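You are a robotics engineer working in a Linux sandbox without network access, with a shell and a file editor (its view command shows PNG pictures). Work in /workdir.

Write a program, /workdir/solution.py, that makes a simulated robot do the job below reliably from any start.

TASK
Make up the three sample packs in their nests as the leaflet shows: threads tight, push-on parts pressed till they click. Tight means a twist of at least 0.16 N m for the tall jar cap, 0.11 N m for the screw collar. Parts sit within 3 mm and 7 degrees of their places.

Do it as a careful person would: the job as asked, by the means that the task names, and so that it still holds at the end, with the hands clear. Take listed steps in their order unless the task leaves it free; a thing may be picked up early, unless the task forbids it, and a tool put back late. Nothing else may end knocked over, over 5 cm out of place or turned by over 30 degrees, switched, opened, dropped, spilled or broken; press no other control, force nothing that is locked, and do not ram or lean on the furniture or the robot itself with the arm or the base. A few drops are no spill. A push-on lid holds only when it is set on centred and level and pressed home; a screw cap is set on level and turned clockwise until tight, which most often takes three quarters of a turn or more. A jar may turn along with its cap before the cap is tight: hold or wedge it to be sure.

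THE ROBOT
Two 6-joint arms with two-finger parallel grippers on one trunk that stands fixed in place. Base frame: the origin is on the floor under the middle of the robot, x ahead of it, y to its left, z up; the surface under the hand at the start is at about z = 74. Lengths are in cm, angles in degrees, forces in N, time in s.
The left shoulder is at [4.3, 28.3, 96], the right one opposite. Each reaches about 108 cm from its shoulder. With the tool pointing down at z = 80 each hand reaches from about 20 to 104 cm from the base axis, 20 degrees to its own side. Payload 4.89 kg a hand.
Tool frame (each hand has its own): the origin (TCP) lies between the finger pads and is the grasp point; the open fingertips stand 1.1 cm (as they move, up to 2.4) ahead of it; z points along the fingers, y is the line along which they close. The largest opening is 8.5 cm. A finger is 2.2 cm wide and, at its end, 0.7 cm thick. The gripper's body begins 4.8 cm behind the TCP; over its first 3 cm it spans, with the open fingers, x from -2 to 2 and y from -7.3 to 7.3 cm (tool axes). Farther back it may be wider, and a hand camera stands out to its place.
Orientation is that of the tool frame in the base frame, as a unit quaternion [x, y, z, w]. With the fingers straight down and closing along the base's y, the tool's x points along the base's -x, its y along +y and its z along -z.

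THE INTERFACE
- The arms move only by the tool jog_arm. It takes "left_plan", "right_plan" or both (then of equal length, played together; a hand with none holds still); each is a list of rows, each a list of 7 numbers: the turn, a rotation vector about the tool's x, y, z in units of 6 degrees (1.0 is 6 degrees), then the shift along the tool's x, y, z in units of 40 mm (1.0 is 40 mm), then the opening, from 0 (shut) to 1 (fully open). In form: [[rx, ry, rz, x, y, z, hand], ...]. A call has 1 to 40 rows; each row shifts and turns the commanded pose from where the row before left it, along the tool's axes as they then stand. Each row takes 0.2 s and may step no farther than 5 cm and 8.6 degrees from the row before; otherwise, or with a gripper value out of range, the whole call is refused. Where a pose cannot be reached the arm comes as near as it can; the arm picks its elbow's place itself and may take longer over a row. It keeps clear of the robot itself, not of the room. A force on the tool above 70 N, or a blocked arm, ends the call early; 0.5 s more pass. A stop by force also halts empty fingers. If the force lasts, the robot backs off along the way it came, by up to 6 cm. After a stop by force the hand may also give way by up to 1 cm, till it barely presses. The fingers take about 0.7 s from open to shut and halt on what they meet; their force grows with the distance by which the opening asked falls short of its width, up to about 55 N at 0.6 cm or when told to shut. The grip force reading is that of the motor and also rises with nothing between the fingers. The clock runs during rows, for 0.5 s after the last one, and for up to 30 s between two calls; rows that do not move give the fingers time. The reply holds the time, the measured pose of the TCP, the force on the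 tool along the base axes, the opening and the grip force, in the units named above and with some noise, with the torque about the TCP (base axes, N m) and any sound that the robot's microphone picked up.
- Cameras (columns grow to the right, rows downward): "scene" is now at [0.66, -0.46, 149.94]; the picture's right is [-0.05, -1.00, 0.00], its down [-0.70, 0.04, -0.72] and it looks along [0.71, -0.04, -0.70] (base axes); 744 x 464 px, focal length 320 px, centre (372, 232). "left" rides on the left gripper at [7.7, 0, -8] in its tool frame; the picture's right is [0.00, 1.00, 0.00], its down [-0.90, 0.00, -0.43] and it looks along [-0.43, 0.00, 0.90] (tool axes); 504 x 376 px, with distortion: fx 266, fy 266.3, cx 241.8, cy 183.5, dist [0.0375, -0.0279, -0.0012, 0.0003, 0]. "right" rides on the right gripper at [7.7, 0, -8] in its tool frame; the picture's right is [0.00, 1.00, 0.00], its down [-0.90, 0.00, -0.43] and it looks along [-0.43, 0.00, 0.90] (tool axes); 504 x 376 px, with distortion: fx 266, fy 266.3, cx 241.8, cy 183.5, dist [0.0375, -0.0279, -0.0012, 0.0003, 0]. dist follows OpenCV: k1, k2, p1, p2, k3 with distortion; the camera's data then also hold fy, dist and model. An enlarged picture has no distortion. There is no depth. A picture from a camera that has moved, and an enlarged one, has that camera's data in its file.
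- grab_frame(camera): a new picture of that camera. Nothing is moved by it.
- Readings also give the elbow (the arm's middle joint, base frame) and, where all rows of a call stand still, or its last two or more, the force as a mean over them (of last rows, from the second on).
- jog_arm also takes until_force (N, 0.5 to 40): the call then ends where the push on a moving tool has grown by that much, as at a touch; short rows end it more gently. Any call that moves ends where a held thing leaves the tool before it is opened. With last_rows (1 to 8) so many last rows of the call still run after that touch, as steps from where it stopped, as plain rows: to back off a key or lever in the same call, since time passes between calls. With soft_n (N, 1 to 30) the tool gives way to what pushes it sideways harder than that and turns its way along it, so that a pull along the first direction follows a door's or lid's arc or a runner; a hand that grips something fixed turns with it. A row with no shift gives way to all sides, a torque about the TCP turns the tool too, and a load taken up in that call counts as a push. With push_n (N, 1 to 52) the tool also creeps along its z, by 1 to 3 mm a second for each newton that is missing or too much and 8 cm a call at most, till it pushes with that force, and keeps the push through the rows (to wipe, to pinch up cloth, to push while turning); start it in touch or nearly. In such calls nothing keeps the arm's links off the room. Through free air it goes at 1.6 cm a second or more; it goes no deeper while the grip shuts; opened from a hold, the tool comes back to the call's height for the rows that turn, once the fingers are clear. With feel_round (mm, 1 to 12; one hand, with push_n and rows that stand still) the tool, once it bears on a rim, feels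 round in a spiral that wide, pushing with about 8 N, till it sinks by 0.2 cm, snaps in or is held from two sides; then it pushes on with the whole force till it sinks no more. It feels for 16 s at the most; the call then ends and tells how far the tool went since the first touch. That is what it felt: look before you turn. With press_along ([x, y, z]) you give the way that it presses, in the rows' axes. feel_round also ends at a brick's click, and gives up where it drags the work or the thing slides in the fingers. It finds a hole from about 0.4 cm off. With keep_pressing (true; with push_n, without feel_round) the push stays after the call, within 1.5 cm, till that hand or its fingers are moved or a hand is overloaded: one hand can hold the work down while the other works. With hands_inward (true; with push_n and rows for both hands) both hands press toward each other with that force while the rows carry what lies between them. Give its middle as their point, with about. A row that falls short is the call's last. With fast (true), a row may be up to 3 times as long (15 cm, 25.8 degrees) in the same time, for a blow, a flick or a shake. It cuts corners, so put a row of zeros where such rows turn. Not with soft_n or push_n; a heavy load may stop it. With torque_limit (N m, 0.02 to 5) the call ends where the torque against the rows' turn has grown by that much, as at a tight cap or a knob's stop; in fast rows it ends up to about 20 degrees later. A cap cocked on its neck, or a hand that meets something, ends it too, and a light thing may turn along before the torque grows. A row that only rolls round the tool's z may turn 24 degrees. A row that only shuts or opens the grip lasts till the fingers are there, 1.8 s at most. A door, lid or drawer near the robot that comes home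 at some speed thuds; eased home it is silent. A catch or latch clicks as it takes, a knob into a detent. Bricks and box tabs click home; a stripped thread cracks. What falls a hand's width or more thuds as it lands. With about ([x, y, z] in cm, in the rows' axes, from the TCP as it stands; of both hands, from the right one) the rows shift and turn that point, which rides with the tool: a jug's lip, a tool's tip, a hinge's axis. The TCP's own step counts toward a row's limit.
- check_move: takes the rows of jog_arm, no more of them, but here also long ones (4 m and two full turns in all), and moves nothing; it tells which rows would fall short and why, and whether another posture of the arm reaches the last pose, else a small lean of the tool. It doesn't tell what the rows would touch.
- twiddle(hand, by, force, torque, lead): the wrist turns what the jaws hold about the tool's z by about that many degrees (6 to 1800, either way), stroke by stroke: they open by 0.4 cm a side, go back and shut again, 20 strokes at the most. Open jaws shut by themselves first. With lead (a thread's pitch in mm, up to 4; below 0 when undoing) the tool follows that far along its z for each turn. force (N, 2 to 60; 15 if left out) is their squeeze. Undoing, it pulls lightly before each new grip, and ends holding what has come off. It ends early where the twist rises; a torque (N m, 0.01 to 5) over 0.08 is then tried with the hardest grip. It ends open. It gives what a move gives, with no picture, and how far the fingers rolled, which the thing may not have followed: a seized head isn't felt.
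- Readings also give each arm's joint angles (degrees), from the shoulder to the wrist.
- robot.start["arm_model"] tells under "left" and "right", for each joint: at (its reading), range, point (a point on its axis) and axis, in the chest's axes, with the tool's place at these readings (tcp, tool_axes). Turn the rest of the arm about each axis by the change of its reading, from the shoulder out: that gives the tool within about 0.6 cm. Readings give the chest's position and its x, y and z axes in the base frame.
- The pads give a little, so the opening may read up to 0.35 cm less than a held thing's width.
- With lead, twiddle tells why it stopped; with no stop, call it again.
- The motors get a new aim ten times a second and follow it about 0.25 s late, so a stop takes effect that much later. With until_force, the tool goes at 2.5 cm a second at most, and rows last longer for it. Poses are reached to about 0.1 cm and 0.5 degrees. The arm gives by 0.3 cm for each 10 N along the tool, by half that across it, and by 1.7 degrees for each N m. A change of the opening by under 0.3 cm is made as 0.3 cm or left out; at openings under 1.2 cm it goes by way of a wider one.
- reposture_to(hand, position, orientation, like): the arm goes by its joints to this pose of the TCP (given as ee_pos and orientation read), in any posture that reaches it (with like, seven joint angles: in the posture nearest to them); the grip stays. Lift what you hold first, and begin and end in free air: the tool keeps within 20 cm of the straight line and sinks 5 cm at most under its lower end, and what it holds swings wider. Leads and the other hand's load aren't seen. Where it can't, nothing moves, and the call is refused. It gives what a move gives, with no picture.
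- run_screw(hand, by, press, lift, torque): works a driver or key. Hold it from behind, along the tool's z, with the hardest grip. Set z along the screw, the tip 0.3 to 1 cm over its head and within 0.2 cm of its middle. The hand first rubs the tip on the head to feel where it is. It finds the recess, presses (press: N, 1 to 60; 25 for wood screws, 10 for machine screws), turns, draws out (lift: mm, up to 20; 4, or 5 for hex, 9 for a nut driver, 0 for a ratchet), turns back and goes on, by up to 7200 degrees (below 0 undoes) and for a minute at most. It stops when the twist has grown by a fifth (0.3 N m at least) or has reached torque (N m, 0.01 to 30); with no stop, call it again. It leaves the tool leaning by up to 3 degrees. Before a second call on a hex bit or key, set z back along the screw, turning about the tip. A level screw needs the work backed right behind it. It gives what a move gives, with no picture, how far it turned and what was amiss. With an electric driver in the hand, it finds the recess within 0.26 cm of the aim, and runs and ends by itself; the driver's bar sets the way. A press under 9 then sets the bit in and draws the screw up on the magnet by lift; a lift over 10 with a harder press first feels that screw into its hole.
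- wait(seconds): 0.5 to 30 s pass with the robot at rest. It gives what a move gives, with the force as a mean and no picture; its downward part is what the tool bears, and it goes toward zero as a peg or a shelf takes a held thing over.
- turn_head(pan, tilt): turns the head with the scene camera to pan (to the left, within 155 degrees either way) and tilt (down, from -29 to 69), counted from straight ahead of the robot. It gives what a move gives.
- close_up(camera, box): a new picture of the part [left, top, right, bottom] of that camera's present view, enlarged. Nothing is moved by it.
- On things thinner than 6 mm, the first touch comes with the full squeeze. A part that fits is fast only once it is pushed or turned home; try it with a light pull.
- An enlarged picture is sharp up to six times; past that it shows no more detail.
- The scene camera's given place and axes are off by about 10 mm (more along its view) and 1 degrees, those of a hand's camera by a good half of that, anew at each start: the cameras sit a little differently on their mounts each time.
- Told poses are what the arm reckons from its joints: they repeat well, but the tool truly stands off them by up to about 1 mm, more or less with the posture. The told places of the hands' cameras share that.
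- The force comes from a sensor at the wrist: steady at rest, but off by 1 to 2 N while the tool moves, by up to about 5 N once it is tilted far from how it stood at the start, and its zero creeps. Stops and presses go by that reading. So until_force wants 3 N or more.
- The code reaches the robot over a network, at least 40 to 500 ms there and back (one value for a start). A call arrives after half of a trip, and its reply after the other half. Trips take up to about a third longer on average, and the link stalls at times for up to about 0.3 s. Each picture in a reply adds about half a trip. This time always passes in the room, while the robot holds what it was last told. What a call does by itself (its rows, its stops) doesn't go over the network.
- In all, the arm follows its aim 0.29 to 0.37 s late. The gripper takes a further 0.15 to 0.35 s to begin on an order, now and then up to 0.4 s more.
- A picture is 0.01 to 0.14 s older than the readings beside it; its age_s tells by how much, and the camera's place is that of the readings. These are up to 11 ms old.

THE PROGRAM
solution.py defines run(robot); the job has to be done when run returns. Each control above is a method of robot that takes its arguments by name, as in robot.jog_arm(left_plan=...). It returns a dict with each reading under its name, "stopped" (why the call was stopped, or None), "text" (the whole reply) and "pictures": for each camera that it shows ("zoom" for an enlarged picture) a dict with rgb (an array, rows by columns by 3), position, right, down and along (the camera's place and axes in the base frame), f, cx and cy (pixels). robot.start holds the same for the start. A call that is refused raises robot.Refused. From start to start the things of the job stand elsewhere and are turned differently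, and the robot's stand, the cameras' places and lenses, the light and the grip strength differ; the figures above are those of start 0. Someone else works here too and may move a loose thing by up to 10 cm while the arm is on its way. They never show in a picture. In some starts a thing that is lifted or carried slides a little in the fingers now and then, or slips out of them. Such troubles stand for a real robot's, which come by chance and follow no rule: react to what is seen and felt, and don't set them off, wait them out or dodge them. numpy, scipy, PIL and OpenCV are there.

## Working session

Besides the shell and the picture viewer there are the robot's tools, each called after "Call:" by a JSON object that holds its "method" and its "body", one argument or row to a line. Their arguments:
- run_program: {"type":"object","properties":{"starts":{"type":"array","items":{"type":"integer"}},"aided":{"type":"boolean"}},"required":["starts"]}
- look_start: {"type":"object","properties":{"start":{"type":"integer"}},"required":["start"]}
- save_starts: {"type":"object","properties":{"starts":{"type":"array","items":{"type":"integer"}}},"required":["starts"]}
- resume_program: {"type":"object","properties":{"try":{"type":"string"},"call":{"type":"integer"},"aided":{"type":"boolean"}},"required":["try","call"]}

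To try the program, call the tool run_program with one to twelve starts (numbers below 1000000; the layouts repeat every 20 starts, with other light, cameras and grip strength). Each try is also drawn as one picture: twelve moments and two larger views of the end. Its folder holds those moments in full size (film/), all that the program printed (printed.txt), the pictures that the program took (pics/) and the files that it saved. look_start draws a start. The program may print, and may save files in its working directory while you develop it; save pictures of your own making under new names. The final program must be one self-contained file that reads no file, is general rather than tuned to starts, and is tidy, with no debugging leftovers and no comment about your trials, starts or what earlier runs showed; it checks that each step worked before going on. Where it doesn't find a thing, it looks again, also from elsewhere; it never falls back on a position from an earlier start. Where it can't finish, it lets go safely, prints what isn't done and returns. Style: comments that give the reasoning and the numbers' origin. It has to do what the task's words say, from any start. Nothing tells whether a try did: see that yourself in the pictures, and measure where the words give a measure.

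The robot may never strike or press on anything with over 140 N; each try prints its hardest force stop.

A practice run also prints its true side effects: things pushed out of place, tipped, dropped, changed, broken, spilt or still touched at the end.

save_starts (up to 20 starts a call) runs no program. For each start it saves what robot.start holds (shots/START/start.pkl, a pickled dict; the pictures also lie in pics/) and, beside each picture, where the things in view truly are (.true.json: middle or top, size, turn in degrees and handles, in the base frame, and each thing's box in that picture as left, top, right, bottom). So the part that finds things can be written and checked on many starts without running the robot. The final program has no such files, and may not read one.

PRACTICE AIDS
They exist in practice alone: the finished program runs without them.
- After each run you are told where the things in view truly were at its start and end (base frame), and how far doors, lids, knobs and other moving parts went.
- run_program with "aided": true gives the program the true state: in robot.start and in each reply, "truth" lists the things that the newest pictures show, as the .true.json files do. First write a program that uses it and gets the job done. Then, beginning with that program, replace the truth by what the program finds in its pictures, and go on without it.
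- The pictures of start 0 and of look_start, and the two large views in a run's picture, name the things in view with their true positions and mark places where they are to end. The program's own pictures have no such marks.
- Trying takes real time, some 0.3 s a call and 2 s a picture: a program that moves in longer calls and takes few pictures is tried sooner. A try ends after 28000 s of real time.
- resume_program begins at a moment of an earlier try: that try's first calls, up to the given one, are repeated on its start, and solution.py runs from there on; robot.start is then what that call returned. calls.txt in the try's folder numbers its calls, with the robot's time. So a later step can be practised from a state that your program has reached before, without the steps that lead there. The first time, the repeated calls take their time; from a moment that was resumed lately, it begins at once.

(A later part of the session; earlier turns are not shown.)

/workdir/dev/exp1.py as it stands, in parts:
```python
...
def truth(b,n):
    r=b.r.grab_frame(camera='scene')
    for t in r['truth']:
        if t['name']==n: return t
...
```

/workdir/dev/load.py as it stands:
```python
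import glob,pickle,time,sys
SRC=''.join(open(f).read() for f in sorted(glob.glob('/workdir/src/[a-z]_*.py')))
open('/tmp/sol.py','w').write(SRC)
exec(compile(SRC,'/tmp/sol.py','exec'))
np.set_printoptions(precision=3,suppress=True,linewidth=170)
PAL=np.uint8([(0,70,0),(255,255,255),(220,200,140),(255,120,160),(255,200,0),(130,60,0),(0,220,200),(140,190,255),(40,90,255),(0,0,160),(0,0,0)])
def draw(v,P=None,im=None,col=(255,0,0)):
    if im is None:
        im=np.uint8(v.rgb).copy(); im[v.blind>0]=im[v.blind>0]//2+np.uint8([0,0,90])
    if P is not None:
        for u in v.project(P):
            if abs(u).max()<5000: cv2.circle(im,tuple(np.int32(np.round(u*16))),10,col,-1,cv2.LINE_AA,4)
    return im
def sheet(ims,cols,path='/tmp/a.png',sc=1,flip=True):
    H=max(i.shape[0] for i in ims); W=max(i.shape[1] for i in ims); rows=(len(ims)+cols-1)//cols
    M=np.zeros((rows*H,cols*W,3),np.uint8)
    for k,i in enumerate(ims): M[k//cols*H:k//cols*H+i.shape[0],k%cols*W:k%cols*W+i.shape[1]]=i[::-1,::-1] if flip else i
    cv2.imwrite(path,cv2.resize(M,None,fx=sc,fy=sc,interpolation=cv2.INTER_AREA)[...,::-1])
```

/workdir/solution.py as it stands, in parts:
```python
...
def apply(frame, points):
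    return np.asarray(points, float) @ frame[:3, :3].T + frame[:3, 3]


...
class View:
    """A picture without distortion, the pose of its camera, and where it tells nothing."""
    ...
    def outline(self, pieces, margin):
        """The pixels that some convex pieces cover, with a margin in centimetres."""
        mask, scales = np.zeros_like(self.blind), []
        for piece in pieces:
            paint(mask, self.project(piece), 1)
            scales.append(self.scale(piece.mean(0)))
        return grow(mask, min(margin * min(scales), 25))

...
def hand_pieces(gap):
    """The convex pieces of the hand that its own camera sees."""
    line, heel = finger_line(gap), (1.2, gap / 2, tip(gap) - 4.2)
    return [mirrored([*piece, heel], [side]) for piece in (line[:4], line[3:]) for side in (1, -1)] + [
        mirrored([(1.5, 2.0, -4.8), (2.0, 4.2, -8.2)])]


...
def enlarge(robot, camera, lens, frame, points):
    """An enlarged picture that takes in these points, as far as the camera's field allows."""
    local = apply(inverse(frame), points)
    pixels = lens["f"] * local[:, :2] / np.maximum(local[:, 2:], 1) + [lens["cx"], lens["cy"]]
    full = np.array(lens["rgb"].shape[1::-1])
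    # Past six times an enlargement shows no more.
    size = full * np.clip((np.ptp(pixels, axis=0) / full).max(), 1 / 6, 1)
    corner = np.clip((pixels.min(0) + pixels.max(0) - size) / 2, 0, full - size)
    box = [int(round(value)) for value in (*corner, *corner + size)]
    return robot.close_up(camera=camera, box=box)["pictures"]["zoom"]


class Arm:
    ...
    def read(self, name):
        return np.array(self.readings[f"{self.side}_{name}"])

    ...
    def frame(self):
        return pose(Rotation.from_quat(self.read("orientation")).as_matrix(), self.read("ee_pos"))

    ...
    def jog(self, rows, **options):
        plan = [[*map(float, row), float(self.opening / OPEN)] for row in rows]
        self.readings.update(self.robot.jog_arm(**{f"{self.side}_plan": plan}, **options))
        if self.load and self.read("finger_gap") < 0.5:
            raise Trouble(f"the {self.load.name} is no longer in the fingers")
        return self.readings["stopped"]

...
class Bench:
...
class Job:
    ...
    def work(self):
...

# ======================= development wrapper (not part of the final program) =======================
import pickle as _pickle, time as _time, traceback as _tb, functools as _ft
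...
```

View /workdir/runs/015_start2/film.png

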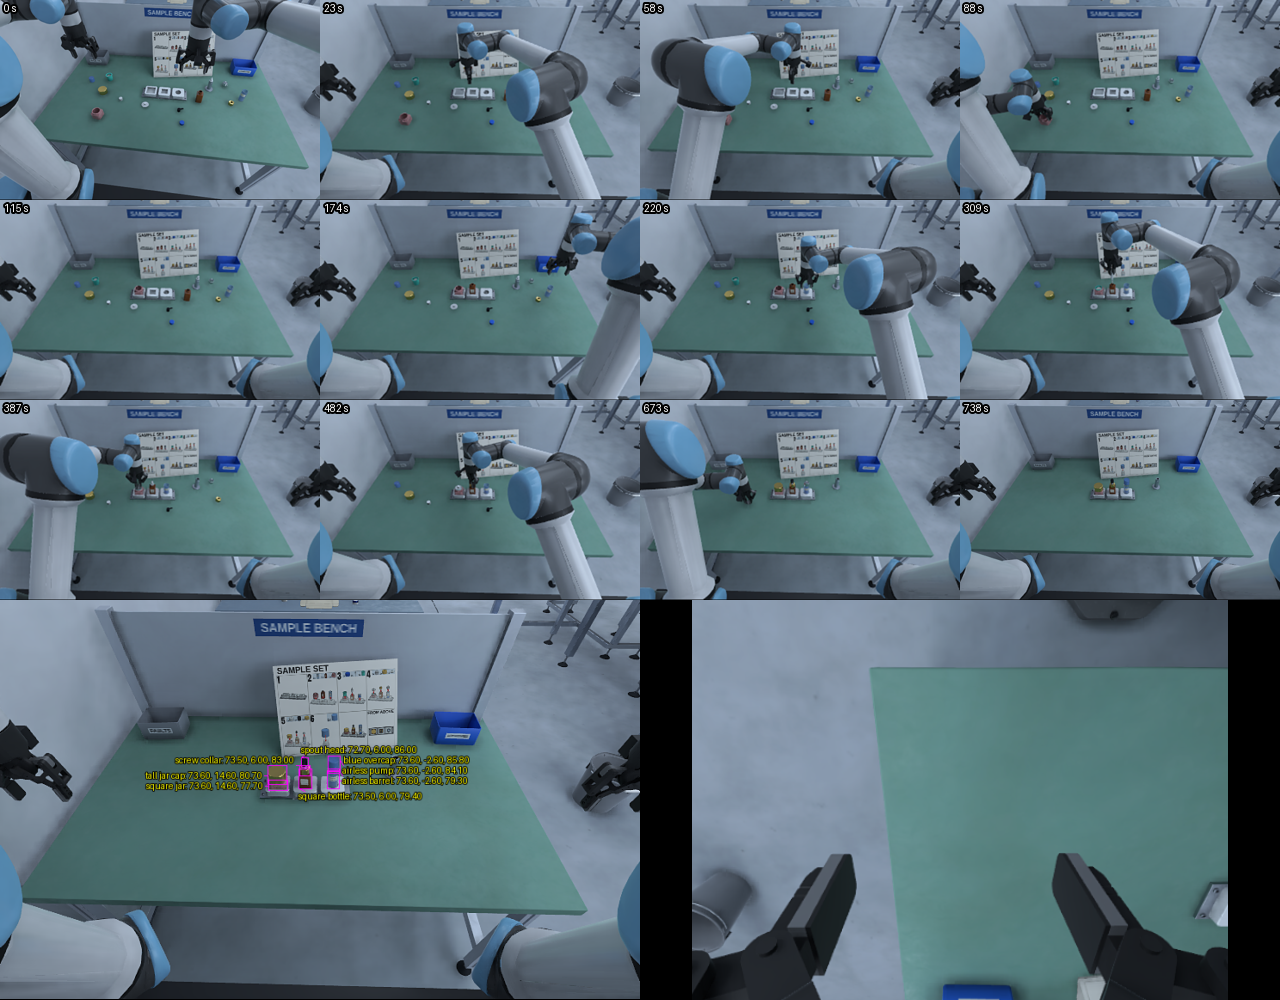

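```bash
cd /workdir; f=runs/015_start2/printed.txt; sed -n '/=== airless barrel/,/=== refill/p;/=== screw collar/,/=== airless pump/p;/=== tall jar/,/=== spout/p' $f | cut -c1-190; sed -n '/=== tall jar/,/=== airless act/p' runs/015_start1/printed.txt | grep -v measure | cut -c1-190 | tail -12
```

```text
[  74  169.1] fit =========== airless barrel
[  76  174.3]     measure -> share 0.91 moved [-0.06 -0.04 -0.02] [ 0. -0. -0.]
[  76  174.3]   look_round -> True airless barrel at [ 74.12 -41.77  77.88] yaw -0 tilt 0 ERR [-0.08  0.03 -0.02] yaw 37 truetilt 0
[  78  177.7]     measure -> share 0.65 moved [ 0.08  0.   -0.02] [-0. -0. -0.]
[  80  181.4]     measure -> share 0.66 moved [-0.    0.    0.08] [-0.  0.  0.]
[  80  181.4]   find_front -> airless barrel at [ 74.2  -41.76  77.94] yaw -38 tilt 0 ERR [0.   0.04 0.04] yaw -1 truetilt 0
[  80  181.4]   plan -> right final=True pick yaw -23 slant 0 put yaw 15 open 5.0 goal [73.49 -2.63 75.4 ]
[  82  184.6]     measure -> share 0.74 moved [-0.03  0.01 -0.09] [-0. -0. -0.]
[  84  189.0]     jog 7 {'until_force': 8} z 81.29 F [-0.4, -0.2, 1.1] Tz 0.01 gap 5.0  
[  87  193.4]   take -> airless barrel at [ 74.18 -41.76  77.85] yaw -38 tilt 0 ERR [-0.02 -0.06 -0.05] yaw -1 truetilt 0 gap 3.36 hold [-0.03 -0.01  7.32  0.18 -0.18 14.9 ]
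[  89  197.6]       measure -> share 0.79 moved [0.04 0.   0.09] [ 0.06 -0.23 -0.  ]
[  89  197.6]       measure -> share 0.80 moved [0.04 0.01 0.11] [ 0.11 -0.44 -0.  ]
[  89  197.6]     check_hold -> True airless barrel at [73.47 -2.65 82.26] yaw -0 tilt 0 ERR [-0.03  0.05  0.06] yaw -0 truetilt 0 hold [-0.06 -0.02  7.23]
[  89  197.6]     measure -> share 0.76 moved [ 0.02 -0.   -0.01] [-0. -0.  0.]
[  89  197.6]   line_up -> [ 0.02 -0.    0.  ]
[  94  206.5]     jog 10 {'until_force': 5} z 82.68 F [0.1, -0.6, 1.9] Tz 0.01 gap 3.36 stopped in row 10 (right hand): the force on the tool changed by as mu 
[  94  206.5]   insert -> True left [ 0.02 -0.    0.05]
[  98  212.6]     measure -> share 0.78 moved [ 0.01 -0.02  0.06] [-0.12 -0.5   0.  ]
[  98  212.6]   check -> False airless barrel at [73.47 -2.64 79.36] yaw -5 tilt 1 ERR [-0.03  0.06  0.06] yaw -5 truetilt 0 off seat [ 0.01 -0.02  0.06 -0.1  -0.51 -5.  ]
the airless barrel does not sit as it should
[  98  212.6]   plan -> right final=True pick yaw 10 slant 1 put yaw 15 open 5.0 goal [73.49 -2.63 75.4 ]
[ 100  216.0]     measure -> share 0.85 moved [-0.04  0.    0.04] [ 0.15  0.32 -0.  ]
[ 102  220.3]     jog 7 {'until_force': 8} z 82.83 F [0.0, -0.1, 1.2] Tz 0.0 gap 5.04  
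[ 106  226.5]   take -> airless barrel at [73.45 -2.65 79.4 ] yaw -5 tilt 0 ERR [-0.05  0.05  0.1 ] yaw -5 truetilt 0 gap 3.36 hold [ 0.01 -0.    7.28 -0.01 -0.07 14.88]
[ 108  229.1]       measure -> share 0.83 moved [ 0.02  0.01 -0.05] [ 0.03 -0.12  0.  ]
[ 108  229.1]       measure -> share 0.82 moved [ 0.02  0.01 -0.05] [ 0.04 -0.17  0.  ]
[ 108  229.1]     check_hold -> True airless barrel at [73.47 -2.54 82.11] yaw -0 tilt 0 ERR [-0.03 -0.04  0.01] yaw -5 truetilt 0 hold [-0.01  0.01  7.33]
[ 108  229.1]     measure -> share 0.72 moved [ 0.01 -0.01 -0.02] [-0. -0.  0.]
[ 108  229.1]   line_up -> [ 0.01 -0.01  0.  ]
[ 111  235.3]     jog 10 {'until_force': 5} z 82.81 F [0.1, -0.4, 1.4] Tz 0.0 gap 3.36 stopped in row 10 (right hand): the force on the tool changed by as mu 
[ 111  235.3]   insert -> True left [-0.01 -0.    0.08]
[ 115  241.2]     measure -> share 0.80 moved [ 0.03 -0.02  0.07] [-0.22 -0.46  0.  ]
[ 115  241.2]   check -> True airless barrel at [73.48 -2.63 79.37] yaw -1 tilt 1 ERR [-0.02 -0.03  0.07] yaw -6 truetilt 0 off seat [ 0.03 -0.02  0.07 -0.22 -0.47 -1.  ]
[ 115  241.2] fit -> airless barrel fitted=True
[ 115  241.2] fit =========== refill pod
[ 190  390.6] fit =========== screw collar
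[ 193  400.0]     measure -> share 0.93 moved [-0.04  0.03 -0.02] [-0.  0. -0.]
[ 193  400.0]   look_round -> True screw collar at [ 69.76 -34.95  74.93] yaw -0 tilt 0 ERR [-0.04  0.05  0.03] yaw 25 truetilt 0
[ 193  400.0]   plan -> right final=True pick yaw -0 slant 0 put yaw 30 open 4.7 goal [73.52  5.97 82.06]
[ 195  404.2]     measure -> share 0.75 moved [ 0.1  -0.03 -0.11] [0. 0. 0.]
[ 197  408.0]     jog 4 {'until_force': 8} z 76.69 F [0.4, -0.3, 0.6] Tz 0.01 gap 4.72  
[ 201  414.6]   take -> screw collar at [ 69.86 -34.98  74.82] yaw 0 tilt 0 ERR [ 0.06  0.02 -0.08] yaw 25 truetilt 0 gap 3.08 hold [-0.07 -0.    2.92 -0.   -0.11  0.11]
[ 203  418.9]       measure -> share 0.77 moved [-0.07 -0.01  0.07] [-0.    0.01  0.  ]
[ 203  418.9]       measure -> share 0.74 moved [-0.11 -0.03  0.12] [ 0.   -0.01 -0.  ]
[ 203  418.9]     check_hold -> True screw collar at [73.63  5.89 88.19] yaw 29 tilt 0 ERR [ 0.03 -0.01 -0.01] yaw 24 truetilt 0 hold [0.   0.02 2.85]
[ 203  418.9]     measure -> share 0.60 moved [ 0.04 -0.02 -0.01] [ 0. -0.  0.]
[ 203  418.9]   line_up -> [ 0.04 -0.02  0.  ]
[ 205  425.5]     jog 17 {'until_force': 5} z 85.41 F [-0.6, 0.9, 1.7] Tz 0.03 gap 3.08 stopped in row 17 (right hand): the force on the tool changed by as mu 
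[ 205  425.5]   insert -> True left [ 0.01 -0.    0.5 ]
[ 206  431.5]     jog 21 {'push_n': 5, 'torque_limit': 0.09} z 85.32 F [-3.0, -1.0, 4.4] Tz 0.02 gap 3.08  
[ 210  451.3]     jog 40 {'push_n': 5, 'torque_limit': 0.09} z 84.9 F [0.4, 1.4, 4.6] Tz 0.03 gap 3.08  
[ 217  472.1]     jog 40 {'push_n': 5, 'torque_limit': 0.09} z 84.57 F [-0.5, 0.0, 1.3] Tz -0.02 gap 3.04 stopped in row 29 (right hand): the torque grew by the amount asked; t 
[ 219  474.9]     jog 12 {'push_n': 5, 'torque_limit': 0.09} z 84.56 F [-0.4, -0.6, 1.3] Tz -0.07 gap 3.04 stopped in row 3 (right hand): the torque grew by the amount asked; th 
[ 221  477.7]     jog 11 {'push_n': 5, 'torque_limit': 0.09} z 84.54 F [0.6, -0.1, 1.1] Tz -0.01 gap 3.04 stopped in row 3 (right hand): the torque grew by the amount asked; th 
[ 223  480.4]     jog 10 {'push_n': 5, 'torque_limit': 0.09} z 84.53 F [-0.4, -0.6, 0.7] Tz 0.01 gap 3.08 stopped in row 2 (right hand): the torque grew by the amount asked; th 
[ 225  483.5]   screw -> True
[ 228  486.4]     measure -> share 0.79 moved [ 0.01 -0.07 -0.1 ] [ 0.31 -0.13 -0.  ]
[ 228  486.4]   check -> True screw collar at [73.53  5.9  82.91] yaw 115 tilt 0 ERR [ 0.03 -0.1  -0.09] yaw 113 truetilt 0 off seat [  0.01  -0.07  -0.1    0.07  -0.4  115.36]
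[ 228  486.4] fit -> screw collar fitted=True
[ 228  486.4] fit =========== airless pump
[ 244  520.8] fit =========== tall jar cap
[ 247  530.3]     measure -> share 0.93 moved [-0.07 -0.   -0.03] [-0. -0.  0.]
[ 247  530.3]   look_round -> True tall jar cap at [71.01 45.74 75.52] yaw 0 tilt 0 ERR [0.01 0.04 0.02] yaw -154 truetilt 0
[ 247  530.3]   plan -> left final=True pick yaw 0 slant 0 put yaw -30 open 7.1 goal [73.56 14.57 79.1 ]
[ 249  534.5]     measure -> share 0.73 moved [ 0.04  0.01 -0.03] [ 0. -0. -0.]
[ 251  538.6]     jog 6 {'until_force': 8} z 76.81 F [-0.4, 0.4, 0.6] Tz 0.02 gap 7.12  
[ 255  545.1]   take -> tall jar cap at [71.05 45.76 75.5 ] yaw -0 tilt 0 ERR [ 0.05  0.06 -0.1 ] yaw -154 truetilt 0 gap 5.48 hold [ 0.02  0.    2.84 -0.   -0.11  0.  ]
[ 257  549.1]       measure -> share 0.75 moved [ 0.03 -0.    0.01] [-0.03 -0.05 -0.  ]
[ 257  549.1]       measure -> share 0.98 moved [ 0.06 -0.01 -0.02] [-0.7 -1.2 -0. ]
[ 257  549.1]     check_hold -> True tall jar cap at [73.6  14.55 84.55] yaw -30 tilt 1 ERR [ 0.1  -0.05 -0.05] yaw -154 truetilt 0 hold [-0.04  0.02  2.86]
[ 257  549.1]     measure -> share 0.73 moved [ 0.05 -0.    0.  ] [ 0. -0.  0.]
[ 257  549.1]   line_up -> [ 0.05 -0.    0.  ]
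[ 259  554.7]     jog 13 {'until_force': 5} z 82.44 F [0.0, 0.3, 1.1] Tz 0.01 gap 5.48 stopped in row 13 (left hand): the force on the tool changed by as muc 
[ 259  554.7]   insert -> True left [0.02 0.02 0.48]
[ 260  561.7]     jog 18 {'push_n': 5, 'torque_limit': 0.09} z 82.25 F [-3.2, 0.4, 3.7] Tz 0.06 gap 5.48  
[ 267  585.0]     jog 40 {'push_n': 5, 'torque_limit': 0.09} z 81.88 F [-5.7, 0.9, 6.7] Tz 0.04 gap 5.44  
[ 270  593.2]   screw -> False
[ 273  596.4]     measure -> share 0.86 moved [-0.07 -0.03  0.01] [-1.21  0.37 -0.  ]
[ 273  596.4]   check -> True tall jar cap at [73.5  14.58 80.66] yaw -0 tilt 1 ERR [-0.1  -0.02 -0.04] yaw -20 truetilt 0 off seat [-0.07 -0.03  0.01 -1.21  0.37  0.24]
the tall jar cap does not sit as it should
[ 273  596.4] fit -> tall jar cap fitted=False
[ 273  596.4] fit =========== spout head
[ 338  580.0]   line_up -> [-0.   -0.04  0.  ]
[ 341  586.2]     jog 13 {'until_force': 5} z 82.45 F [1.2, -0.2, 0.9] Tz -0.01 gap 5.49 stopped in row 13 (left hand): the force on the tool changed by as muc 
[ 341  586.2]   insert -> True left [0.02 0.03 0.45]
[ 342  593.3]     jog 20 {'push_n': 5, 'torque_limit': 0.09} z 82.27 F [2.1, 0.1, 3.2] Tz 0.05 gap 5.49  
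[ 349  617.9]     jog 40 {'push_n': 5, 'torque_limit': 0.09} z 81.94 F [3.4, 0.1, 4.8] Tz 0.04 gap 5.49  
[ 356  630.9]     jog 24 {'push_n': 5, 'torque_limit': 0.09} z 81.73 F [1.8, 0.0, 0.5] Tz -0.17 gap 5.43 stopped in row 7 (left hand): the torque grew by the amount asked; the 
[ 358  633.2]     jog 18 {'push_n': 5, 'torque_limit': 0.09} z 81.72 F [1.6, -0.3, 0.2] Tz -0.24 gap 5.43 stopped in row 2 (left hand): the torque grew by the amount asked; the 
[ 360  635.6]     jog 17 {'push_n': 5, 'torque_limit': 0.09} z 81.72 F [1.7, -0.1, 0.4] Tz -0.04 gap 5.43 stopped in row 2 (left hand): the torque grew by the amount asked; the 
[ 363  639.6]   screw -> True
[ 366  642.3]   check -> True tall jar cap at [63.42 -0.54 80.6 ] yaw -63 tilt 2 ERR [-0.08 -0.14  0.  ] yaw -55 truetilt 0 off seat [ -0.02  -0.02  -0.04   1.68   1.09 -62.57]
[ 366  642.3] fit -> tall jar cap fitted=True
[ 366  642.3] fit =========== airless actuator
```

```bash
cd /workdir; cat > dev/replay.py <<'EOF'
"""replay(run_dir, src=None, hooks=fn, upto=N): feeds a run's replies to a program again."""
import pickle, cv2, glob, os, io, contextlib, numpy as np
class Stop(BaseException): pass
class Fake:
    class Refused(Exception): pass
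    def __init__(s, d, upto=None):
        s.d, s.log, s.n, s.upto = d, pickle.load(open(d + '/log.pkl', 'rb')), 0, upto
        s.truth = {}
        s.start = s.fill(0)
    def fill(s, n):
        r = s.log[n][2]
        if isinstance(r, str): raise s.Refused(r)
        r = dict(r); r['pictures'] = {k: dict(p) for k, p in r['pictures'].items()}
        for k, p in r['pictures'].items():
            p['rgb'] = cv2.imread(f'{s.d}/pics/{n:03d}_{k}.png')[..., ::-1].copy()
        for t in r.get('truth') or []: s.truth[t['name']] = t
        return r
    def __getattr__(s, name):
        def call(**kw):
            s.n += 1
            if s.n >= len(s.log) or (s.upto and s.n > s.upto) or s.log[s.n][0] != name: raise Stop(s.n, name)
            return s.fill(s.n)
        return call
def source(d):
    return open(d + '/solution.py').read().split('# ======================= development wrapper')[0]
def replay(d, hooks=None, upto=None, src=None):
    g = {'__name__': 'sol'}
    import sys, types
    m = types.ModuleType('sol'); sys.modules['sol'] = m; g = m.__dict__
    exec(compile(src or source(d), d + '/solution.py', 'exec'), g)
    robot = Fake(d, upto)
    job = g['Job'](robot)
    if hooks: hooks(g, robot, job)
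    try: job.work()
    except Stop as e: print('replay stopped', e.args)
    return g, robot, job
def tap(cls, name, fn):
    inner = getattr(cls, name)
    def outer(*a, **k):
        r = inner(*a, **k); fn(r, *a, **k); return r
    setattr(cls, name, outer)
def collect(d, out=None):
    """All hand views of a run with the state at that time: for offline perception work."""
    import copy, sys
    recs = []
    def hooks(g, robot, job):
        def got(view, arm, *a, **k):
            f = sys._getframe(2); callers = []
            part = None
            while f and f.f_code.co_name != 'work':
                callers.append(f.f_code.co_name)
                if part is None and 'part' in f.f_locals and f.f_locals['part'] is not None: part = f.f_locals['part'].name
                f = f.f_back
            b = job.bench
            recs.append(dict(run=d, n=robot.n, side=arm.side, tool=arm.frame, mount=arm.mount.copy(), gap=float(arm.read('finger_gap')), callers=callers, part=part,
                  pic=robot.log[robot.n][2]['pictures']['zoom'], truth=copy.deepcopy(robot.truth), fresh=[t['name'] for t in robot.log[robot.n][2].get('truth') or []], hold=arm.hold if arm.load else None,
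                  frames={t.name: (None if t.frame is None else t.frame.copy()) for t in [b.fixture, b.leaflet, b.stand, *b.parts]},
                  fitted=[p.name for p in b.parts if p.fitted]))
        tap(g['Arm'], 'look', got)
    with contextlib.redirect_stdout(io.StringIO()):
        replay(d, hooks)
    pickle.dump(recs, open(d + '/views.pkl', 'wb'))
    return recs
if __name__ == '__main__':
    import sys
    for d in sys.argv[1:]:
        if not os.path.exists(d + '/views.pkl'): print(d, len(collect(d)))
EOF
time python3 dev/replay.py runs/015_start1 runs/015_start2
cat >> dev/load.py <<'EOF'
def recs(pat):
    return [r for f in sorted(glob.glob(f'/workdir/runs/{pat}/views.pkl')) for r in pickle.load(open(f,'rb'))]
def view_of(r):
    p=dict(r['pic']); p['rgb']=cv2.imread(f"/workdir/{r['run']}/pics/{r['n']:03d}_zoom.png")[...,::-1].copy()
    v=View(p,r['tool']@r['mount']); v.raw=p['rgb']
    v.blind|=v.outline([apply(r['tool'],q) for q in hand_pieces(r['gap'])],0.2)
    return v
def bench_of(r):
    b=Bench()
    for t in [b.fixture,b.leaflet,b.stand,*b.parts]:
        t.frame=r['frames'][t.name]
        if t.name in r['fitted']: t.fitted=True
    return b
def part_of(b,name): return next(p for p in b.parts if p.name==name)
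EOF
```

```text
[ WARN:0@0.623] global loadsave.cpp:275 findDecoder imread_('runs/015_start1/pics/004_scene.png'): can't open/read file: check file path/integrity
Traceback (most recent call last):
  File "/workdir/dev/replay.py", line 67, in <module>
    if not os.path.exists(d + '/views.pkl'): print(d, len(collect(d)))
                                                          ~~~~~~~^^^
  File "/workdir/dev/replay.py", line 61, in collect
    replay(d, hooks)
    ~~~~~~^^^^^^^^^^
  File "/workdir/dev/replay.py", line 34, in replay
    try: job.work()
         ~~~~~~~~^^
  File "runs/015_start1/solution.py", line 1556, in work
    self.survey()
    ~~~~~~~~~~~^^
  File "runs/015_start1/solution.py", line 1114, in survey
    pictures = self.scene_views()
  File "runs/015_start1/solution.py", line 1095, in scene_views
    lens = self.robot.grab_frame(camera="scene")["pictures"]["scene"]
           ~~~~~~~~~~~~~~~~~~~~~^^^^^^^^^^^^^^^^
  File "/workdir/dev/replay.py", line 22, in call
    return s.fill(s.n)
           ~~~~~~^^^^^
  File "/workdir/dev/replay.py", line 15, in fill
    p['rgb'] = cv2.imread(f'{s.d}/pics/{n:03d}_{k}.png')[..., ::-1].copy()
               ~~~~~~~~~~~~~~~~~~~~~~~~~~~~~~~~~~~~~~~~~^^^^^^^^^^^
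TypeError: 'NoneType' object is not subscriptable

real	0m1.034s
user	0m0.867s
sys	0m0.135s
```

Call:
{"method": "run_program", "body": {
  "starts": [0,3,4,7],
  "aided": true
}}

```text
start 0: the program ran to its end; ended at 634 s after 321 calls; force stops 0; side effects: none; picture: runs/016_start0/film.png
truly, at the start (base frame, cm): square jar middle [65.2, -4.5, 76.3], turned -47.0 degrees; refill pod middle [73.9, 32.5, 76.2], turned -28.0 degrees; sealing disc middle [97.5, 39.3, 75.0], turned -149.0 degrees; square bottle middle [94.3, -22.4, 78.0], turned 22.0 degrees; dip tube pump middle [82.9, -17.7, 79.2], turned -65.0 degrees; airless barrel middle [79.3, -39.3, 77.9], turned 155.0 degrees; follower piston middle [69.5, -13.6, 74.8], turned 4.0 degrees; tall jar cap middle [60.9, 15.8, 75.5], turned 42.0 degrees; screw collar middle [59.8, -22.8, 74.9], turned 29.0 degrees; spout head middle [86.1, -32.6, 75.0], turned 25.0 degrees; airless pump middle [72.5, -45.2, 75.8], turned 143.0 degrees; airless actuator middle [90.5, 40.4, 74.8], turned 143.0 degrees; blue overcap middle [85.5, 32.0, 75.5], turned 84.0 degrees; dip tube stand middle [82.9, -17.7, 77.6], turned -65.0 degrees
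truly, at the end (base frame, cm): square jar middle [78.5, 9.6, 77.7], turned -90.0 degrees; refill pod middle [78.6, 9.6, 78.2], turned -39.0 degrees; sealing disc middle [78.6, 9.6, 80.8], turned -166.0 degrees; square bottle middle [78.5, 1.0, 79.4], turned -92.0 degrees; airless barrel middle [78.5, -7.6, 79.3], turned -90.0 degrees; follower piston middle [78.5, -7.7, 76.6], turned 22.0 degrees; tall jar cap middle [78.5, 9.6, 80.7], turned -58.0 degrees; screw collar middle [78.5, 1.0, 83.0], turned 44.0 degrees; spout head middle [77.7, 1.0, 86.0], turned -91.0 degrees; airless pump middle [78.5, -7.6, 84.1], turned 172.0 degrees; blue overcap middle [78.5, -7.6, 85.8], turned 53.0 degrees
 [0.09 0.02 0.01] [ 0.  0. -0.]
[ 295  586.4]   line_up -> [0.09 0.02 0.  ]
[ 297  589.8]     jog 5 {'until_force': 5} z 88.16 F [-0.6, 1.2, 0.6] Tz 0.02 gap 2.2  
[ 297  589.8]   insert -> True left [ 0.04 -0.01  0.27]
[ 298  592.1]     jog 8 {'push_n': 20} z 87.86 F [-2.2, 0.9, 20.9] Tz 0.01 gap 2.2  ['heard: snap']
[ 298  592.1]   press -> True
[ 301  595.0]     measure -> share 0.72 moved [0.08 0.01 0.04] [ 0.05  0.02 -0.  ]
[ 301  595.0]   check -> True airless actuator at [78.56 -7.58 85.94] yaw -30 tilt 0 ERR [0.06 0.02 0.04] yaw 128 truetilt 0 off seat [  0.08   0.01   0.04   0.04   0.03 -29.99]
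[ 301  595.0] fit -> airless actuator fitted=True
[ 301  595.0] fit =========== blue overcap
[ 303  599.2]     measure -> share 0.89 moved [-0.07 -0.04 -0.03] [ 0. -0. -0.]
[ 303  599.2]   look_round -> True blue overcap at [85.48 32.02 75.52] yaw -0 tilt 0 ERR [-0.02  0.02  0.02] yaw -174 truetilt 0
[ 303  599.2]   plan -> left final=True pick yaw -0 slant 0 put yaw -30 open 5.1 goal [78.48 -7.59 84.2 ]
[ 305  602.9]     measure -> share 0.88 moved [-0.    0.05  0.  ] [ 0. -0. -0.]
[ 307  606.3]     jog 6 {'until_force': 8} z 77.08 F [0.1, 0.6, 0.5] Tz 0.01 gap 5.12  
[ 308  607.6]   take -> blue overcap at [85.47 32.07 75.53] yaw -0 tilt 0 ERR [-0.03  0.07 -0.07] yaw -174 truetilt 0 gap 3.44 hold [ 0.04  0.    3.1  -0.11  0.34  0.11]
[ 310  612.4]       measure -> share 0.84 moved [ 0.05 -0.02 -0.08] [ 0.  0. -0.]
[ 310  612.4]       measure -> share 0.96 moved [ 0.07 -0.03 -0.06] [-0.81 -1.39  0.01]
[ 310  612.4]     check_hold -> True blue overcap at [78.63 -7.56 89.46] yaw -30 tilt 0 ERR [ 0.03  0.04 -0.14] yaw -174 truetilt 0 hold [-0.02  0.01  3.18]
[ 310  612.4]     measure -> share 0.78 moved [0.12 0.02 0.01] [ 0. -0. -0.]
[ 310  612.4]   line_up -> [0.12 0.02 0.  ]
[ 315  620.7]     jog 13 {'until_force': 5} z 87.43 F [-0.6, 1.0, 4.4] Tz 0.01 gap 3.44  
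[ 315  620.7]   insert -> True left [ 0.02 -0.03  0.05]
[ 316  623.0]     jog 8 {'push_n': 20} z 87.4 F [-1.4, 1.7, 19.6] Tz 0.01 gap 3.44  
[ 317  625.3]     jog 8 {'push_n': 35} z 87.24 F [-2.3, 2.0, 34.4] Tz 0.02 gap 3.44  ['heard: snap']
[ 317  625.3]   press -> True
[ 320  628.8]     measure -> share 0.86 moved [ 0.12 -0.02 -0.02] [-1.05 -0.95  0.  ]
[ 320  628.8]   check -> True blue overcap at [78.57 -7.59 85.73] yaw -31 tilt 1 ERR [ 0.07  0.01 -0.07] yaw -174 truetilt 0 off seat [  0.12  -0.02  -0.02  -0.77  -1.22 -30.11]
[ 320  628.8] fit -> blue overcap fitted=True
not done: tall jar cap

start 3: the program ran to its end; ended at 767 s after 391 calls; force stops 0; side effects: none; picture: runs/016_start3/film.png
truly, at the start (base frame, cm): square jar middle [87.8, 27.8, 76.3], turned 150.0 degrees; refill pod middle [53.3, -7.5, 76.2], turned 10.0 degrees; sealing disc middle [75.6, 15.4, 75.0], turned -35.0 degrees; square bottle middle [54.8, -35.7, 78.0], turned 40.0 degrees; dip tube pump middle [78.0, -39.9, 79.2], turned -51.0 degrees; airless barrel middle [87.6, -33.1, 77.9], turned 179.0 degrees; follower piston middle [87.7, -55.8, 74.8], turned -163.0 degrees; tall jar cap middle [62.6, 33.6, 75.5], turned -24.0 degrees; screw collar middle [64.5, -8.3, 74.9], turned -172.0 degrees; spout head middle [64.6, -1.9, 75.0], turned 11.0 degrees; airless pump middle [81.0, -48.5, 75.8], turned 60.0 degrees; airless actuator middle [59.4, -5.3, 74.8], turned -73.0 degrees; blue overcap middle [80.9, -12.4, 75.5], turned -177.0 degrees; dip tube stand middle [78.0, -39.9, 77.6], turned -51.0 degrees
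truly, at the end (base frame, cm): square jar middle [73.5, -0.4, 77.7], turned -91.0 degrees; refill pod middle [73.5, -0.4, 78.2], turned 9.0 degrees; sealing disc middle [73.4, -0.4, 80.8], turned -52.0 degrees; square bottle middle [73.5, -9.0, 79.4], turned -92.0 degrees; airless barrel middle [73.5, -17.6, 79.3], turned -89.0 degrees; tall jar cap middle [73.5, -0.4, 80.7], turned -166.0 degrees; screw collar middle [73.5, -9.0, 83.0], turned -174.0 degrees; spout head middle [72.6, -9.0, 86.0], turned -89.0 degrees; airless pump middle [73.5, -17.6, 84.1], turned 75.0 degrees; airless actuator middle [73.5, -17.6, 85.9], turned -88.0 degrees; blue overcap middle [73.5, -17.6, 85.8], turned -177.0 degrees
.08  0.  ] [ 0.  0. -0.]
[ 366  720.0]   line_up -> [-0.04 -0.08  0.  ]
[ 369  725.0]     jog 4 {'until_force': 5} z 88.18 F [0.6, 0.1, 0.4] Tz -0.02 gap 2.19  
[ 369  725.0]   insert -> True left [ 0.04 -0.03  0.26]
[ 370  727.5]     jog 8 {'push_n': 20} z 87.91 F [-0.4, 0.0, 20.3] Tz -0.01 gap 2.19  ['heard: snap']
[ 370  727.5]   press -> True
[ 373  730.6]     measure -> share 0.73 moved [-0.07 -0.07  0.02] [-0.09  0.37 -0.  ]
[ 373  730.6]   check -> True airless actuator at [ 73.51 -17.57  85.92] yaw -15 tilt 0 ERR [0.01 0.03 0.02] yaw -17 truetilt 0 off seat [ -0.07  -0.07   0.02  -0.14   0.35 -14.84]
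[ 373  730.6] fit -> airless actuator fitted=True
[ 373  730.6] fit =========== blue overcap
[ 375  733.9]     measure -> share 0.94 moved [-0.05 -0.01 -0.01] [ 0. -0. -0.]
[ 375  733.9]   look_round -> True blue overcap at [ 80.86 -12.36  75.54] yaw -0 tilt 0 ERR [-0.04  0.04  0.04] yaw 87 truetilt 0
[ 375  733.9]   plan -> right final=True pick yaw -0 slant 0 put yaw 0 open 5.1 goal [ 73.57 -17.51  84.2 ]
[ 377  737.8]     measure -> share 0.85 moved [ 0.    0.03 -0.  ] [ 0. -0. -0.]
[ 379  742.0]     jog 6 {'until_force': 8} z 77.09 F [0.9, 0.2, 0.5] Tz -0.01 gap 5.08  
[ 382  746.8]   take -> blue overcap at [ 80.87 -12.33  75.53] yaw -0 tilt 0 ERR [-0.03 -0.03 -0.07] yaw 87 truetilt 0 gap 3.48 hold [ 0.01 -0.    3.14  0.11 -0.23  0.34]
[ 384  750.0]       measure -> share 0.85 moved [ 0.02  0.02 -0.08] [-0.    0.11  0.  ]
[ 384  750.0]       measure -> share 0.96 moved [ 0.03  0.02 -0.06] [ 0.01 -1.48 -0.  ]
[ 384  750.0]     check_hold -> True blue overcap at [ 73.55 -17.48  89.49] yaw 0 tilt 0 ERR [ 0.05  0.02 -0.11] yaw 87 truetilt 0 hold [-0.01  0.02  3.22]
[ 384  750.0]     measure -> share 0.76 moved [-0.05 -0.09 -0.  ] [-0.  0.  0.]
[ 384  750.0]   line_up -> [-0.05 -0.09  0.  ]
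[ 386  755.8]     jog 13 {'until_force': 5} z 87.48 F [0.7, -0.1, 2.0] Tz -0.02 gap 3.48 stopped in row 13 (right hand): the force on the tool changed by as mu 
[ 386  755.8]   insert -> True left [0.03 0.04 0.06]
[ 387  758.2]     jog 8 {'push_n': 20} z 87.35 F [-1.2, -0.6, 19.0] Tz -0.03 gap 3.48  ['heard: snap']
[ 387  758.2]   press -> True
[ 390  761.6]     measure -> share 0.87 moved [-0.01 -0.07 -0.06] [-0.06 -1.15  0.  ]
[ 390  761.6]   check -> True blue overcap at [ 73.53 -17.57  85.69] yaw -0 tilt 1 ERR [ 0.03  0.03 -0.11] yaw 87 truetilt 0 off seat [-0.01 -0.07 -0.06 -0.06 -1.15 -0.12]
[ 390  761.6] fit -> blue overcap fitted=True
not done: tall jar cap

start 4: the program ran to its end; ended at 735 s after 360 calls; force stops 0; side effects: none; picture: runs/016_start4/film.png
truly, at the start (base frame, cm): square jar middle [70.6, 26.1, 76.3], turned -109.0 degrees; refill pod middle [74.9, 11.3, 76.2], turned -89.0 degrees; sealing disc middle [81.8, 30.0, 75.0], turned 102.0 degrees; square bottle middle [64.4, -56.3, 78.0], turned -147.0 degrees; dip tube pump middle [82.5, -40.1, 79.2], turned -109.0 degrees; airless barrel middle [51.3, -45.2, 77.9], turned 150.0 degrees; follower piston middle [73.3, -28.7, 74.8], turned -138.0 degrees; tall jar cap middle [54.8, -4.1, 75.5], turned 19.0 degrees; screw collar middle [75.5, -10.7, 74.9], turned 159.0 degrees; spout head middle [73.5, -35.6, 75.0], turned -164.0 degrees; airless pump middle [58.2, -20.7, 75.8], turned 61.0 degrees; airless actuator middle [61.0, 35.1, 74.8], turned 56.0 degrees; blue overcap middle [48.8, 11.6, 75.5], turned -14.0 degrees
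truly, at the end (base frame, cm): square jar middle [68.5, -0.4, 77.7], turned -92.0 degrees; refill pod middle [68.5, -0.4, 78.2], turned -106.0 degrees; square bottle middle [68.5, -9.0, 79.4], turned -91.0 degrees; airless barrel middle [68.5, -17.6, 79.3], turned -87.0 degrees; follower piston middle [68.6, -17.7, 76.6], turned -120.0 degrees; tall jar cap middle [68.5, -0.4, 80.7], turned -159.0 degrees; screw collar middle [68.5, -9.0, 83.0], turned 173.0 degrees; spout head middle [67.7, -9.0, 86.0], turned -90.0 degrees; airless pump middle [68.5, -17.6, 84.1], turned 61.0 degrees; airless actuator middle [68.5, -17.6, 85.9], turned 11.0 degrees; blue overcap middle [68.5, -17.6, 85.8], turned -29.0 degrees
force': 5} z 88.11 F [0.6, 0.2, 0.6] Tz 0.01 gap 2.18  
[ 334  683.5]   insert -> True left [ 0.03 -0.03  0.24]
[ 335  686.0]     jog 8 {'push_n': 20} z 87.81 F [-0.4, 0.7, 20.6] Tz 0.01 gap 2.18  ['heard: snap']
[ 335  686.0]   press -> True
[ 338  689.2]     measure -> share 0.78 moved [ 0.05 -0.   -0.  ] [ 0.26  0.21 -0.  ]
[ 338  689.2]   check -> True airless actuator at [ 68.53 -17.62  85.9 ] yaw -45 tilt 0 ERR [ 0.03 -0.02 -0.  ] yaw -146 truetilt 0 off seat [  0.05  -0.    -0.     0.17   0.3  -44.98]
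[ 338  689.2] fit -> airless actuator fitted=True
[ 338  689.2] fit =========== blue overcap
[ 340  693.6]     measure -> share 0.88 moved [-0.05  0.   -0.02] [ 0. -0.  0.]
[ 340  693.6]   look_round -> True blue overcap at [48.77 11.67 75.53] yaw 0 tilt 0 ERR [-0.03  0.07  0.03] yaw -76 truetilt 0
[ 340  693.6]   plan -> left final=True pick yaw -15 slant 0 put yaw -30 open 5.1 goal [ 68.48 -17.61  84.2 ]
[ 342  697.6]     measure -> share 0.85 moved [-0.05 -0.01 -0.02] [ 0. -0. -0.]
[ 344  701.6]     jog 6 {'until_force': 8} z 77.15 F [0.2, 0.3, 0.1] Tz 0.01 gap 5.07  
[ 348  707.8]   take -> blue overcap at [48.72 11.66 75.51] yaw -0 tilt 0 ERR [-0.08  0.06 -0.09] yaw -76 truetilt 0 gap 3.48 hold [  0.04  -0.     3.2    0.11   0.11 -14.82]
[ 350  712.5]       measure -> share 0.81 moved [ 0.05 -0.04 -0.05] [-0.01 -0.01  0.  ]
[ 350  712.5]       measure -> share 0.96 moved [ 0.07 -0.05 -0.05] [-0.84 -1.47  0.  ]
[ 350  712.5]     check_hold -> True blue overcap at [ 68.49 -17.64  89.57] yaw -15 tilt 0 ERR [-0.01 -0.04 -0.13] yaw -76 truetilt 0 hold [-0.02 -0.01  3.25]
[ 350  712.5]     measure -> share 0.72 moved [ 0.04 -0.    0.  ] [ 0.  0. -0.]
[ 350  712.5]   line_up -> [ 0.04 -0.    0.  ]
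[ 354  720.4]     jog 13 {'until_force': 5} z 88.02 F [0.4, -0.2, -0.4] Tz 0.0 gap 3.48 stopped in row 13 (left hand): the force on the tool changed by as muc 
[ 355  722.1]     jog 4 {'until_force': 12} z 87.48 F [0.7, 0.1, 4.0] Tz 0.01 gap 3.48  
[ 355  722.1]   insert -> True left [0.   0.01 0.03]
[ 356  724.5]     jog 8 {'push_n': 20} z 87.34 F [0.0, 1.6, 20.0] Tz 0.0 gap 3.48  ['heard: snap']
[ 356  724.5]   press -> True
[ 359  728.3]     measure -> share 0.86 moved [ 0.06 -0.02 -0.02] [-0.61 -1.21 -0.  ]
[ 359  728.3]   check -> True blue overcap at [ 68.5  -17.62  85.73] yaw -15 tilt 1 ERR [ 0.   -0.02 -0.07] yaw -76 truetilt 0 off seat [  0.06  -0.02  -0.02  -0.45  -1.28 -15.06]
[ 359  728.3] fit -> blue overcap fitted=True
all three packs are made up

start 7: the program ran to its end; ended at 186 s after 88 calls; force stops 0; side effects: none; picture: runs/016_start7/film.png
truly, at the start (base frame, cm): square jar middle [54.8, -0.9, 76.3], turned 152.0 degrees; refill pod middle [73.3, 24.0, 76.2], turned 155.0 degrees; sealing disc middle [83.6, 31.3, 75.0], turned 153.0 degrees; square bottle middle [51.2, -29.0, 78.0], turned -177.0 degrees; dip tube pump middle [70.3, -20.7, 79.2], turned -70.0 degrees; airless barrel middle [94.6, -31.0, 77.9], turned 127.0 degrees; follower piston middle [84.0, -45.6, 74.8], turned 55.0 degrees; tall jar cap middle [83.4, 42.7, 75.5], turned -178.0 degrees; screw collar middle [77.6, -18.6, 74.9], turned 40.0 degrees; spout head middle [81.0, -8.5, 75.0], turned 55.0 degrees; airless pump middle [55.9, -10.2, 75.8], turned -160.0 degrees; airless actuator middle [76.6, 6.2, 74.8], turned -126.0 degrees; blue overcap middle [61.2, 34.6, 75.5], turned -69.0 degrees; dip tube stand middle [70.3, -20.7, 77.6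], turned -70.0 degrees
truly, at the end (base frame, cm): square jar middle [68.5, 9.6, 77.7], turned -91.0 degrees; refill pod middle [73.3, 24.0, 76.2], turned 155.0 degrees; sealing disc middle [83.6, 31.3, 75.0], turned 153.0 degrees; square bottle middle [68.5, 0.9, 79.4], turned -90.0 degrees; dip tube pump middle [70.3, -20.7, 79.2], turned -70.0 degrees; airless barrel middle [94.6, -31.0, 77.9], turned 127.0 degrees; follower piston middle [84.0, -45.6, 74.8], turned 55.0 degrees; tall jar cap middle [83.4, 42.7, 75.5], turned -178.0 degrees; screw collar middle [77.6, -18.6, 74.9], turned 40.0 degrees; spout head middle [81.0, -8.5, 75.0], turned 55.0 degrees; airless pump middle [55.9, -10.2, 75.8], turned -160.0 degrees; airless actuator middle [76.6, 6.2, 74.8], turned -126.0 degrees; blue overcap middle [61.2, 34.6, 75.5], turned -69.0 degrees; dip tube stand middle [70.3, -20.7, 77.6], turned -70.0 degrees; approved bin middle [98.2, -53.0, 77.7], turned -92.0 degrees; leaflet middle [95.5, -3.8, 87.3], turned -93.0 degrees
8  167.6]     measure -> share 0.84 moved [-0.04 -0.03 -0.01] [ 0. -0. -0.]
[  78  167.6]   line_up -> [-0.04 -0.03  0.  ]
[  80  172.3]     jog 10 {'until_force': 5} z 81.87 F [1.7, 0.0, 3.1] Tz -0.02 gap 3.8  
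[  80  172.3]   insert -> True left [ 0.17 -0.07 -0.21]
[  84  178.1]     measure -> share 0.82 moved [ 0.09 -0.07 -0.17] [ 0.15 -0.05 -0.14]
[  84  178.1]   check -> True square bottle at [68.63  0.96 79.23] yaw -0 tilt 0 ERR [ 0.13  0.06 -0.17] yaw -0 truetilt 0 off seat [ 0.09 -0.07 -0.17  0.14 -0.05 -0.14]
[  84  178.1] fit -> square bottle fitted=True
[  84  178.1] fit =========== airless barrel
[  86  182.7]     measure -> share 0.86 moved [-0.06 -0.05  0.01] [ 0. -0. -0.]
[  86  182.7]   look_round -> True airless barrel at [ 94.52 -30.95  77.91] yaw -0 tilt 0 ERR [-0.08  0.05  0.01] yaw 143 truetilt 0
[  88  185.7]     measure -> share 0.79 moved [ 0.03  0.02 -0.  ] [ 0. -0. -0.]
[  88  185.7]   find_front -> airless barrel at [ 94.55 -30.93  77.91] yaw -90 tilt 0 ERR [-0.05  0.07  0.01] yaw 53 truetilt 0
Traceback (most recent call last):
  File "solution.py", line 1678, in run
    _plain_run(_Proxy(robot))
    ~~~~~~~~~~^^^^^^^^^^^^^^^
  File "solution.py", line 1567, in run
    job.work()
    ~~~~~~~~^^
  File "solution.py", line 1560, in work
    self.fit(part)
    ~~~~~~~~^^^^^^
  File "solution.py", line 1643, in outer
    r = inner(*a, **k)
  File "solution.py", line 1539, in fit
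    plan = self.plan(arm, part)
  File "solution.py", line 1643, in outer
    r = inner(*a, **k)
  File "solution.py", line 1274, in plan
    plan = self.best_plan(arm, part, straight * upright + leaning, goals, False)
                                     ~~~~~~~~~^~~~~~~~~
TypeError: can't multiply sequence by non-int of type 'numpy.bool'
Traceback (most recent call last):
  File "solution.py", line 1678, in run
    _plain_run(_Proxy(robot))
    ~~~~~~~~~~^^^^^^^^^^^^^^^
  File "solution.py", line 1567, in run
    job.work()
    ~~~~~~~~^^
  File "solution.py", line 1560, in work
    self.fit(part)
    ~~~~~~~~^^^^^^
  File "solution.py", line 1643, in outer
    r = inner(*a, **k)
  File "solution.py", line 1539, in fit
    plan = self.plan(arm, part)
  File "solution.py", line 1643, in outer
    r = inner(*a, **k)
  File "solution.py", line 1274, in plan
    plan = self.best_plan(arm, part, straight * upright + leaning, goals, False)
                                     ~~~~~~~~~^~~~~~~~~
TypeError: can't multiply sequence by non-int of type 'numpy.bool'
```

```bash
cd /workdir; ls runs/015_start1/pics | grep png | head -24 | tr '\n' ' '; head -30 runs/015_start1/calls.txt | cut -c1-150; python3 - <<'EOF'
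import pickle
L=pickle.load(open('/workdir/runs/015_start1/log.pkl','rb'))
print([(i,l[0],list(l[2]['pictures'])) for i,l in enumerate(L[:22])])
EOF
```

```text
000_left.png 000_right.png 000_scene.png 005_scene.png 006_zoom.png 007_zoom.png 008_zoom.png 009_zoom.png 010_zoom.png 011_zoom.png 014_zoom.png 016_zoom.png 019_zoom.png 021_zoom.png 024_zoom.png 026_zoom.png 031_zoom.png 033_zoom.png 036_zoom.png 038_zoom.png 041_zoom.png 044_zoom.png 046_zoom.png 049_zoom.png 1 3.5 s jog_arm
2 5.8 s jog_arm
3 7.1 s turn_head
4 7.4 s grab_frame
5 7.6 s close_up
6 7.8 s close_up
7 8.1 s close_up
8 8.3 s close_up
9 8.5 s close_up
10 8.7 s close_up
11 15.3 s jog_arm
12 15.4 s close_up
13 20.0 s jog_arm
14 20.1 s close_up
15 26.8 s jog_arm
16 26.9 s close_up
17 31.5 s jog_arm
18 31.8 s close_up
19 35.4 s jog_arm
20 35.5 s close_up
21 40.2 s jog_arm
22 40.3 s close_up
23 45.4 s jog_arm
24 50.5 s jog_arm
25 50.7 s close_up
26 55.2 s jog_arm
27 55.4 s close_up
28 61.8 s jog_arm
29 61.9 s close_up
30 66.3 s jog_arm
[(0, 'start', ['scene', 'right', 'left']), (1, 'jog_arm', []), (2, 'jog_arm', []), (3, 'turn_head', []), (4, 'grab_frame', ['scene']), (5, 'close_up', ['zoom']), (6, 'close_up', ['zoom']), (7, 'close_up', ['zoom']), (8, 'close_up', ['zoom']), (9, 'close_up', ['zoom']), (10, 'close_up', ['zoom']), (11, 'jog_arm', []), (12, 'close_up', ['zoom']), (13, 'jog_arm', []), (14, 'close_up', ['zoom']), (15, 'jog_arm', []), (16, 'close_up', ['zoom']), (17, 'jog_arm', []), (18, 'close_up', ['zoom']), (19, 'jog_arm', []), (20, 'close_up', ['zoom']), (21, 'jog_arm', [])]
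```

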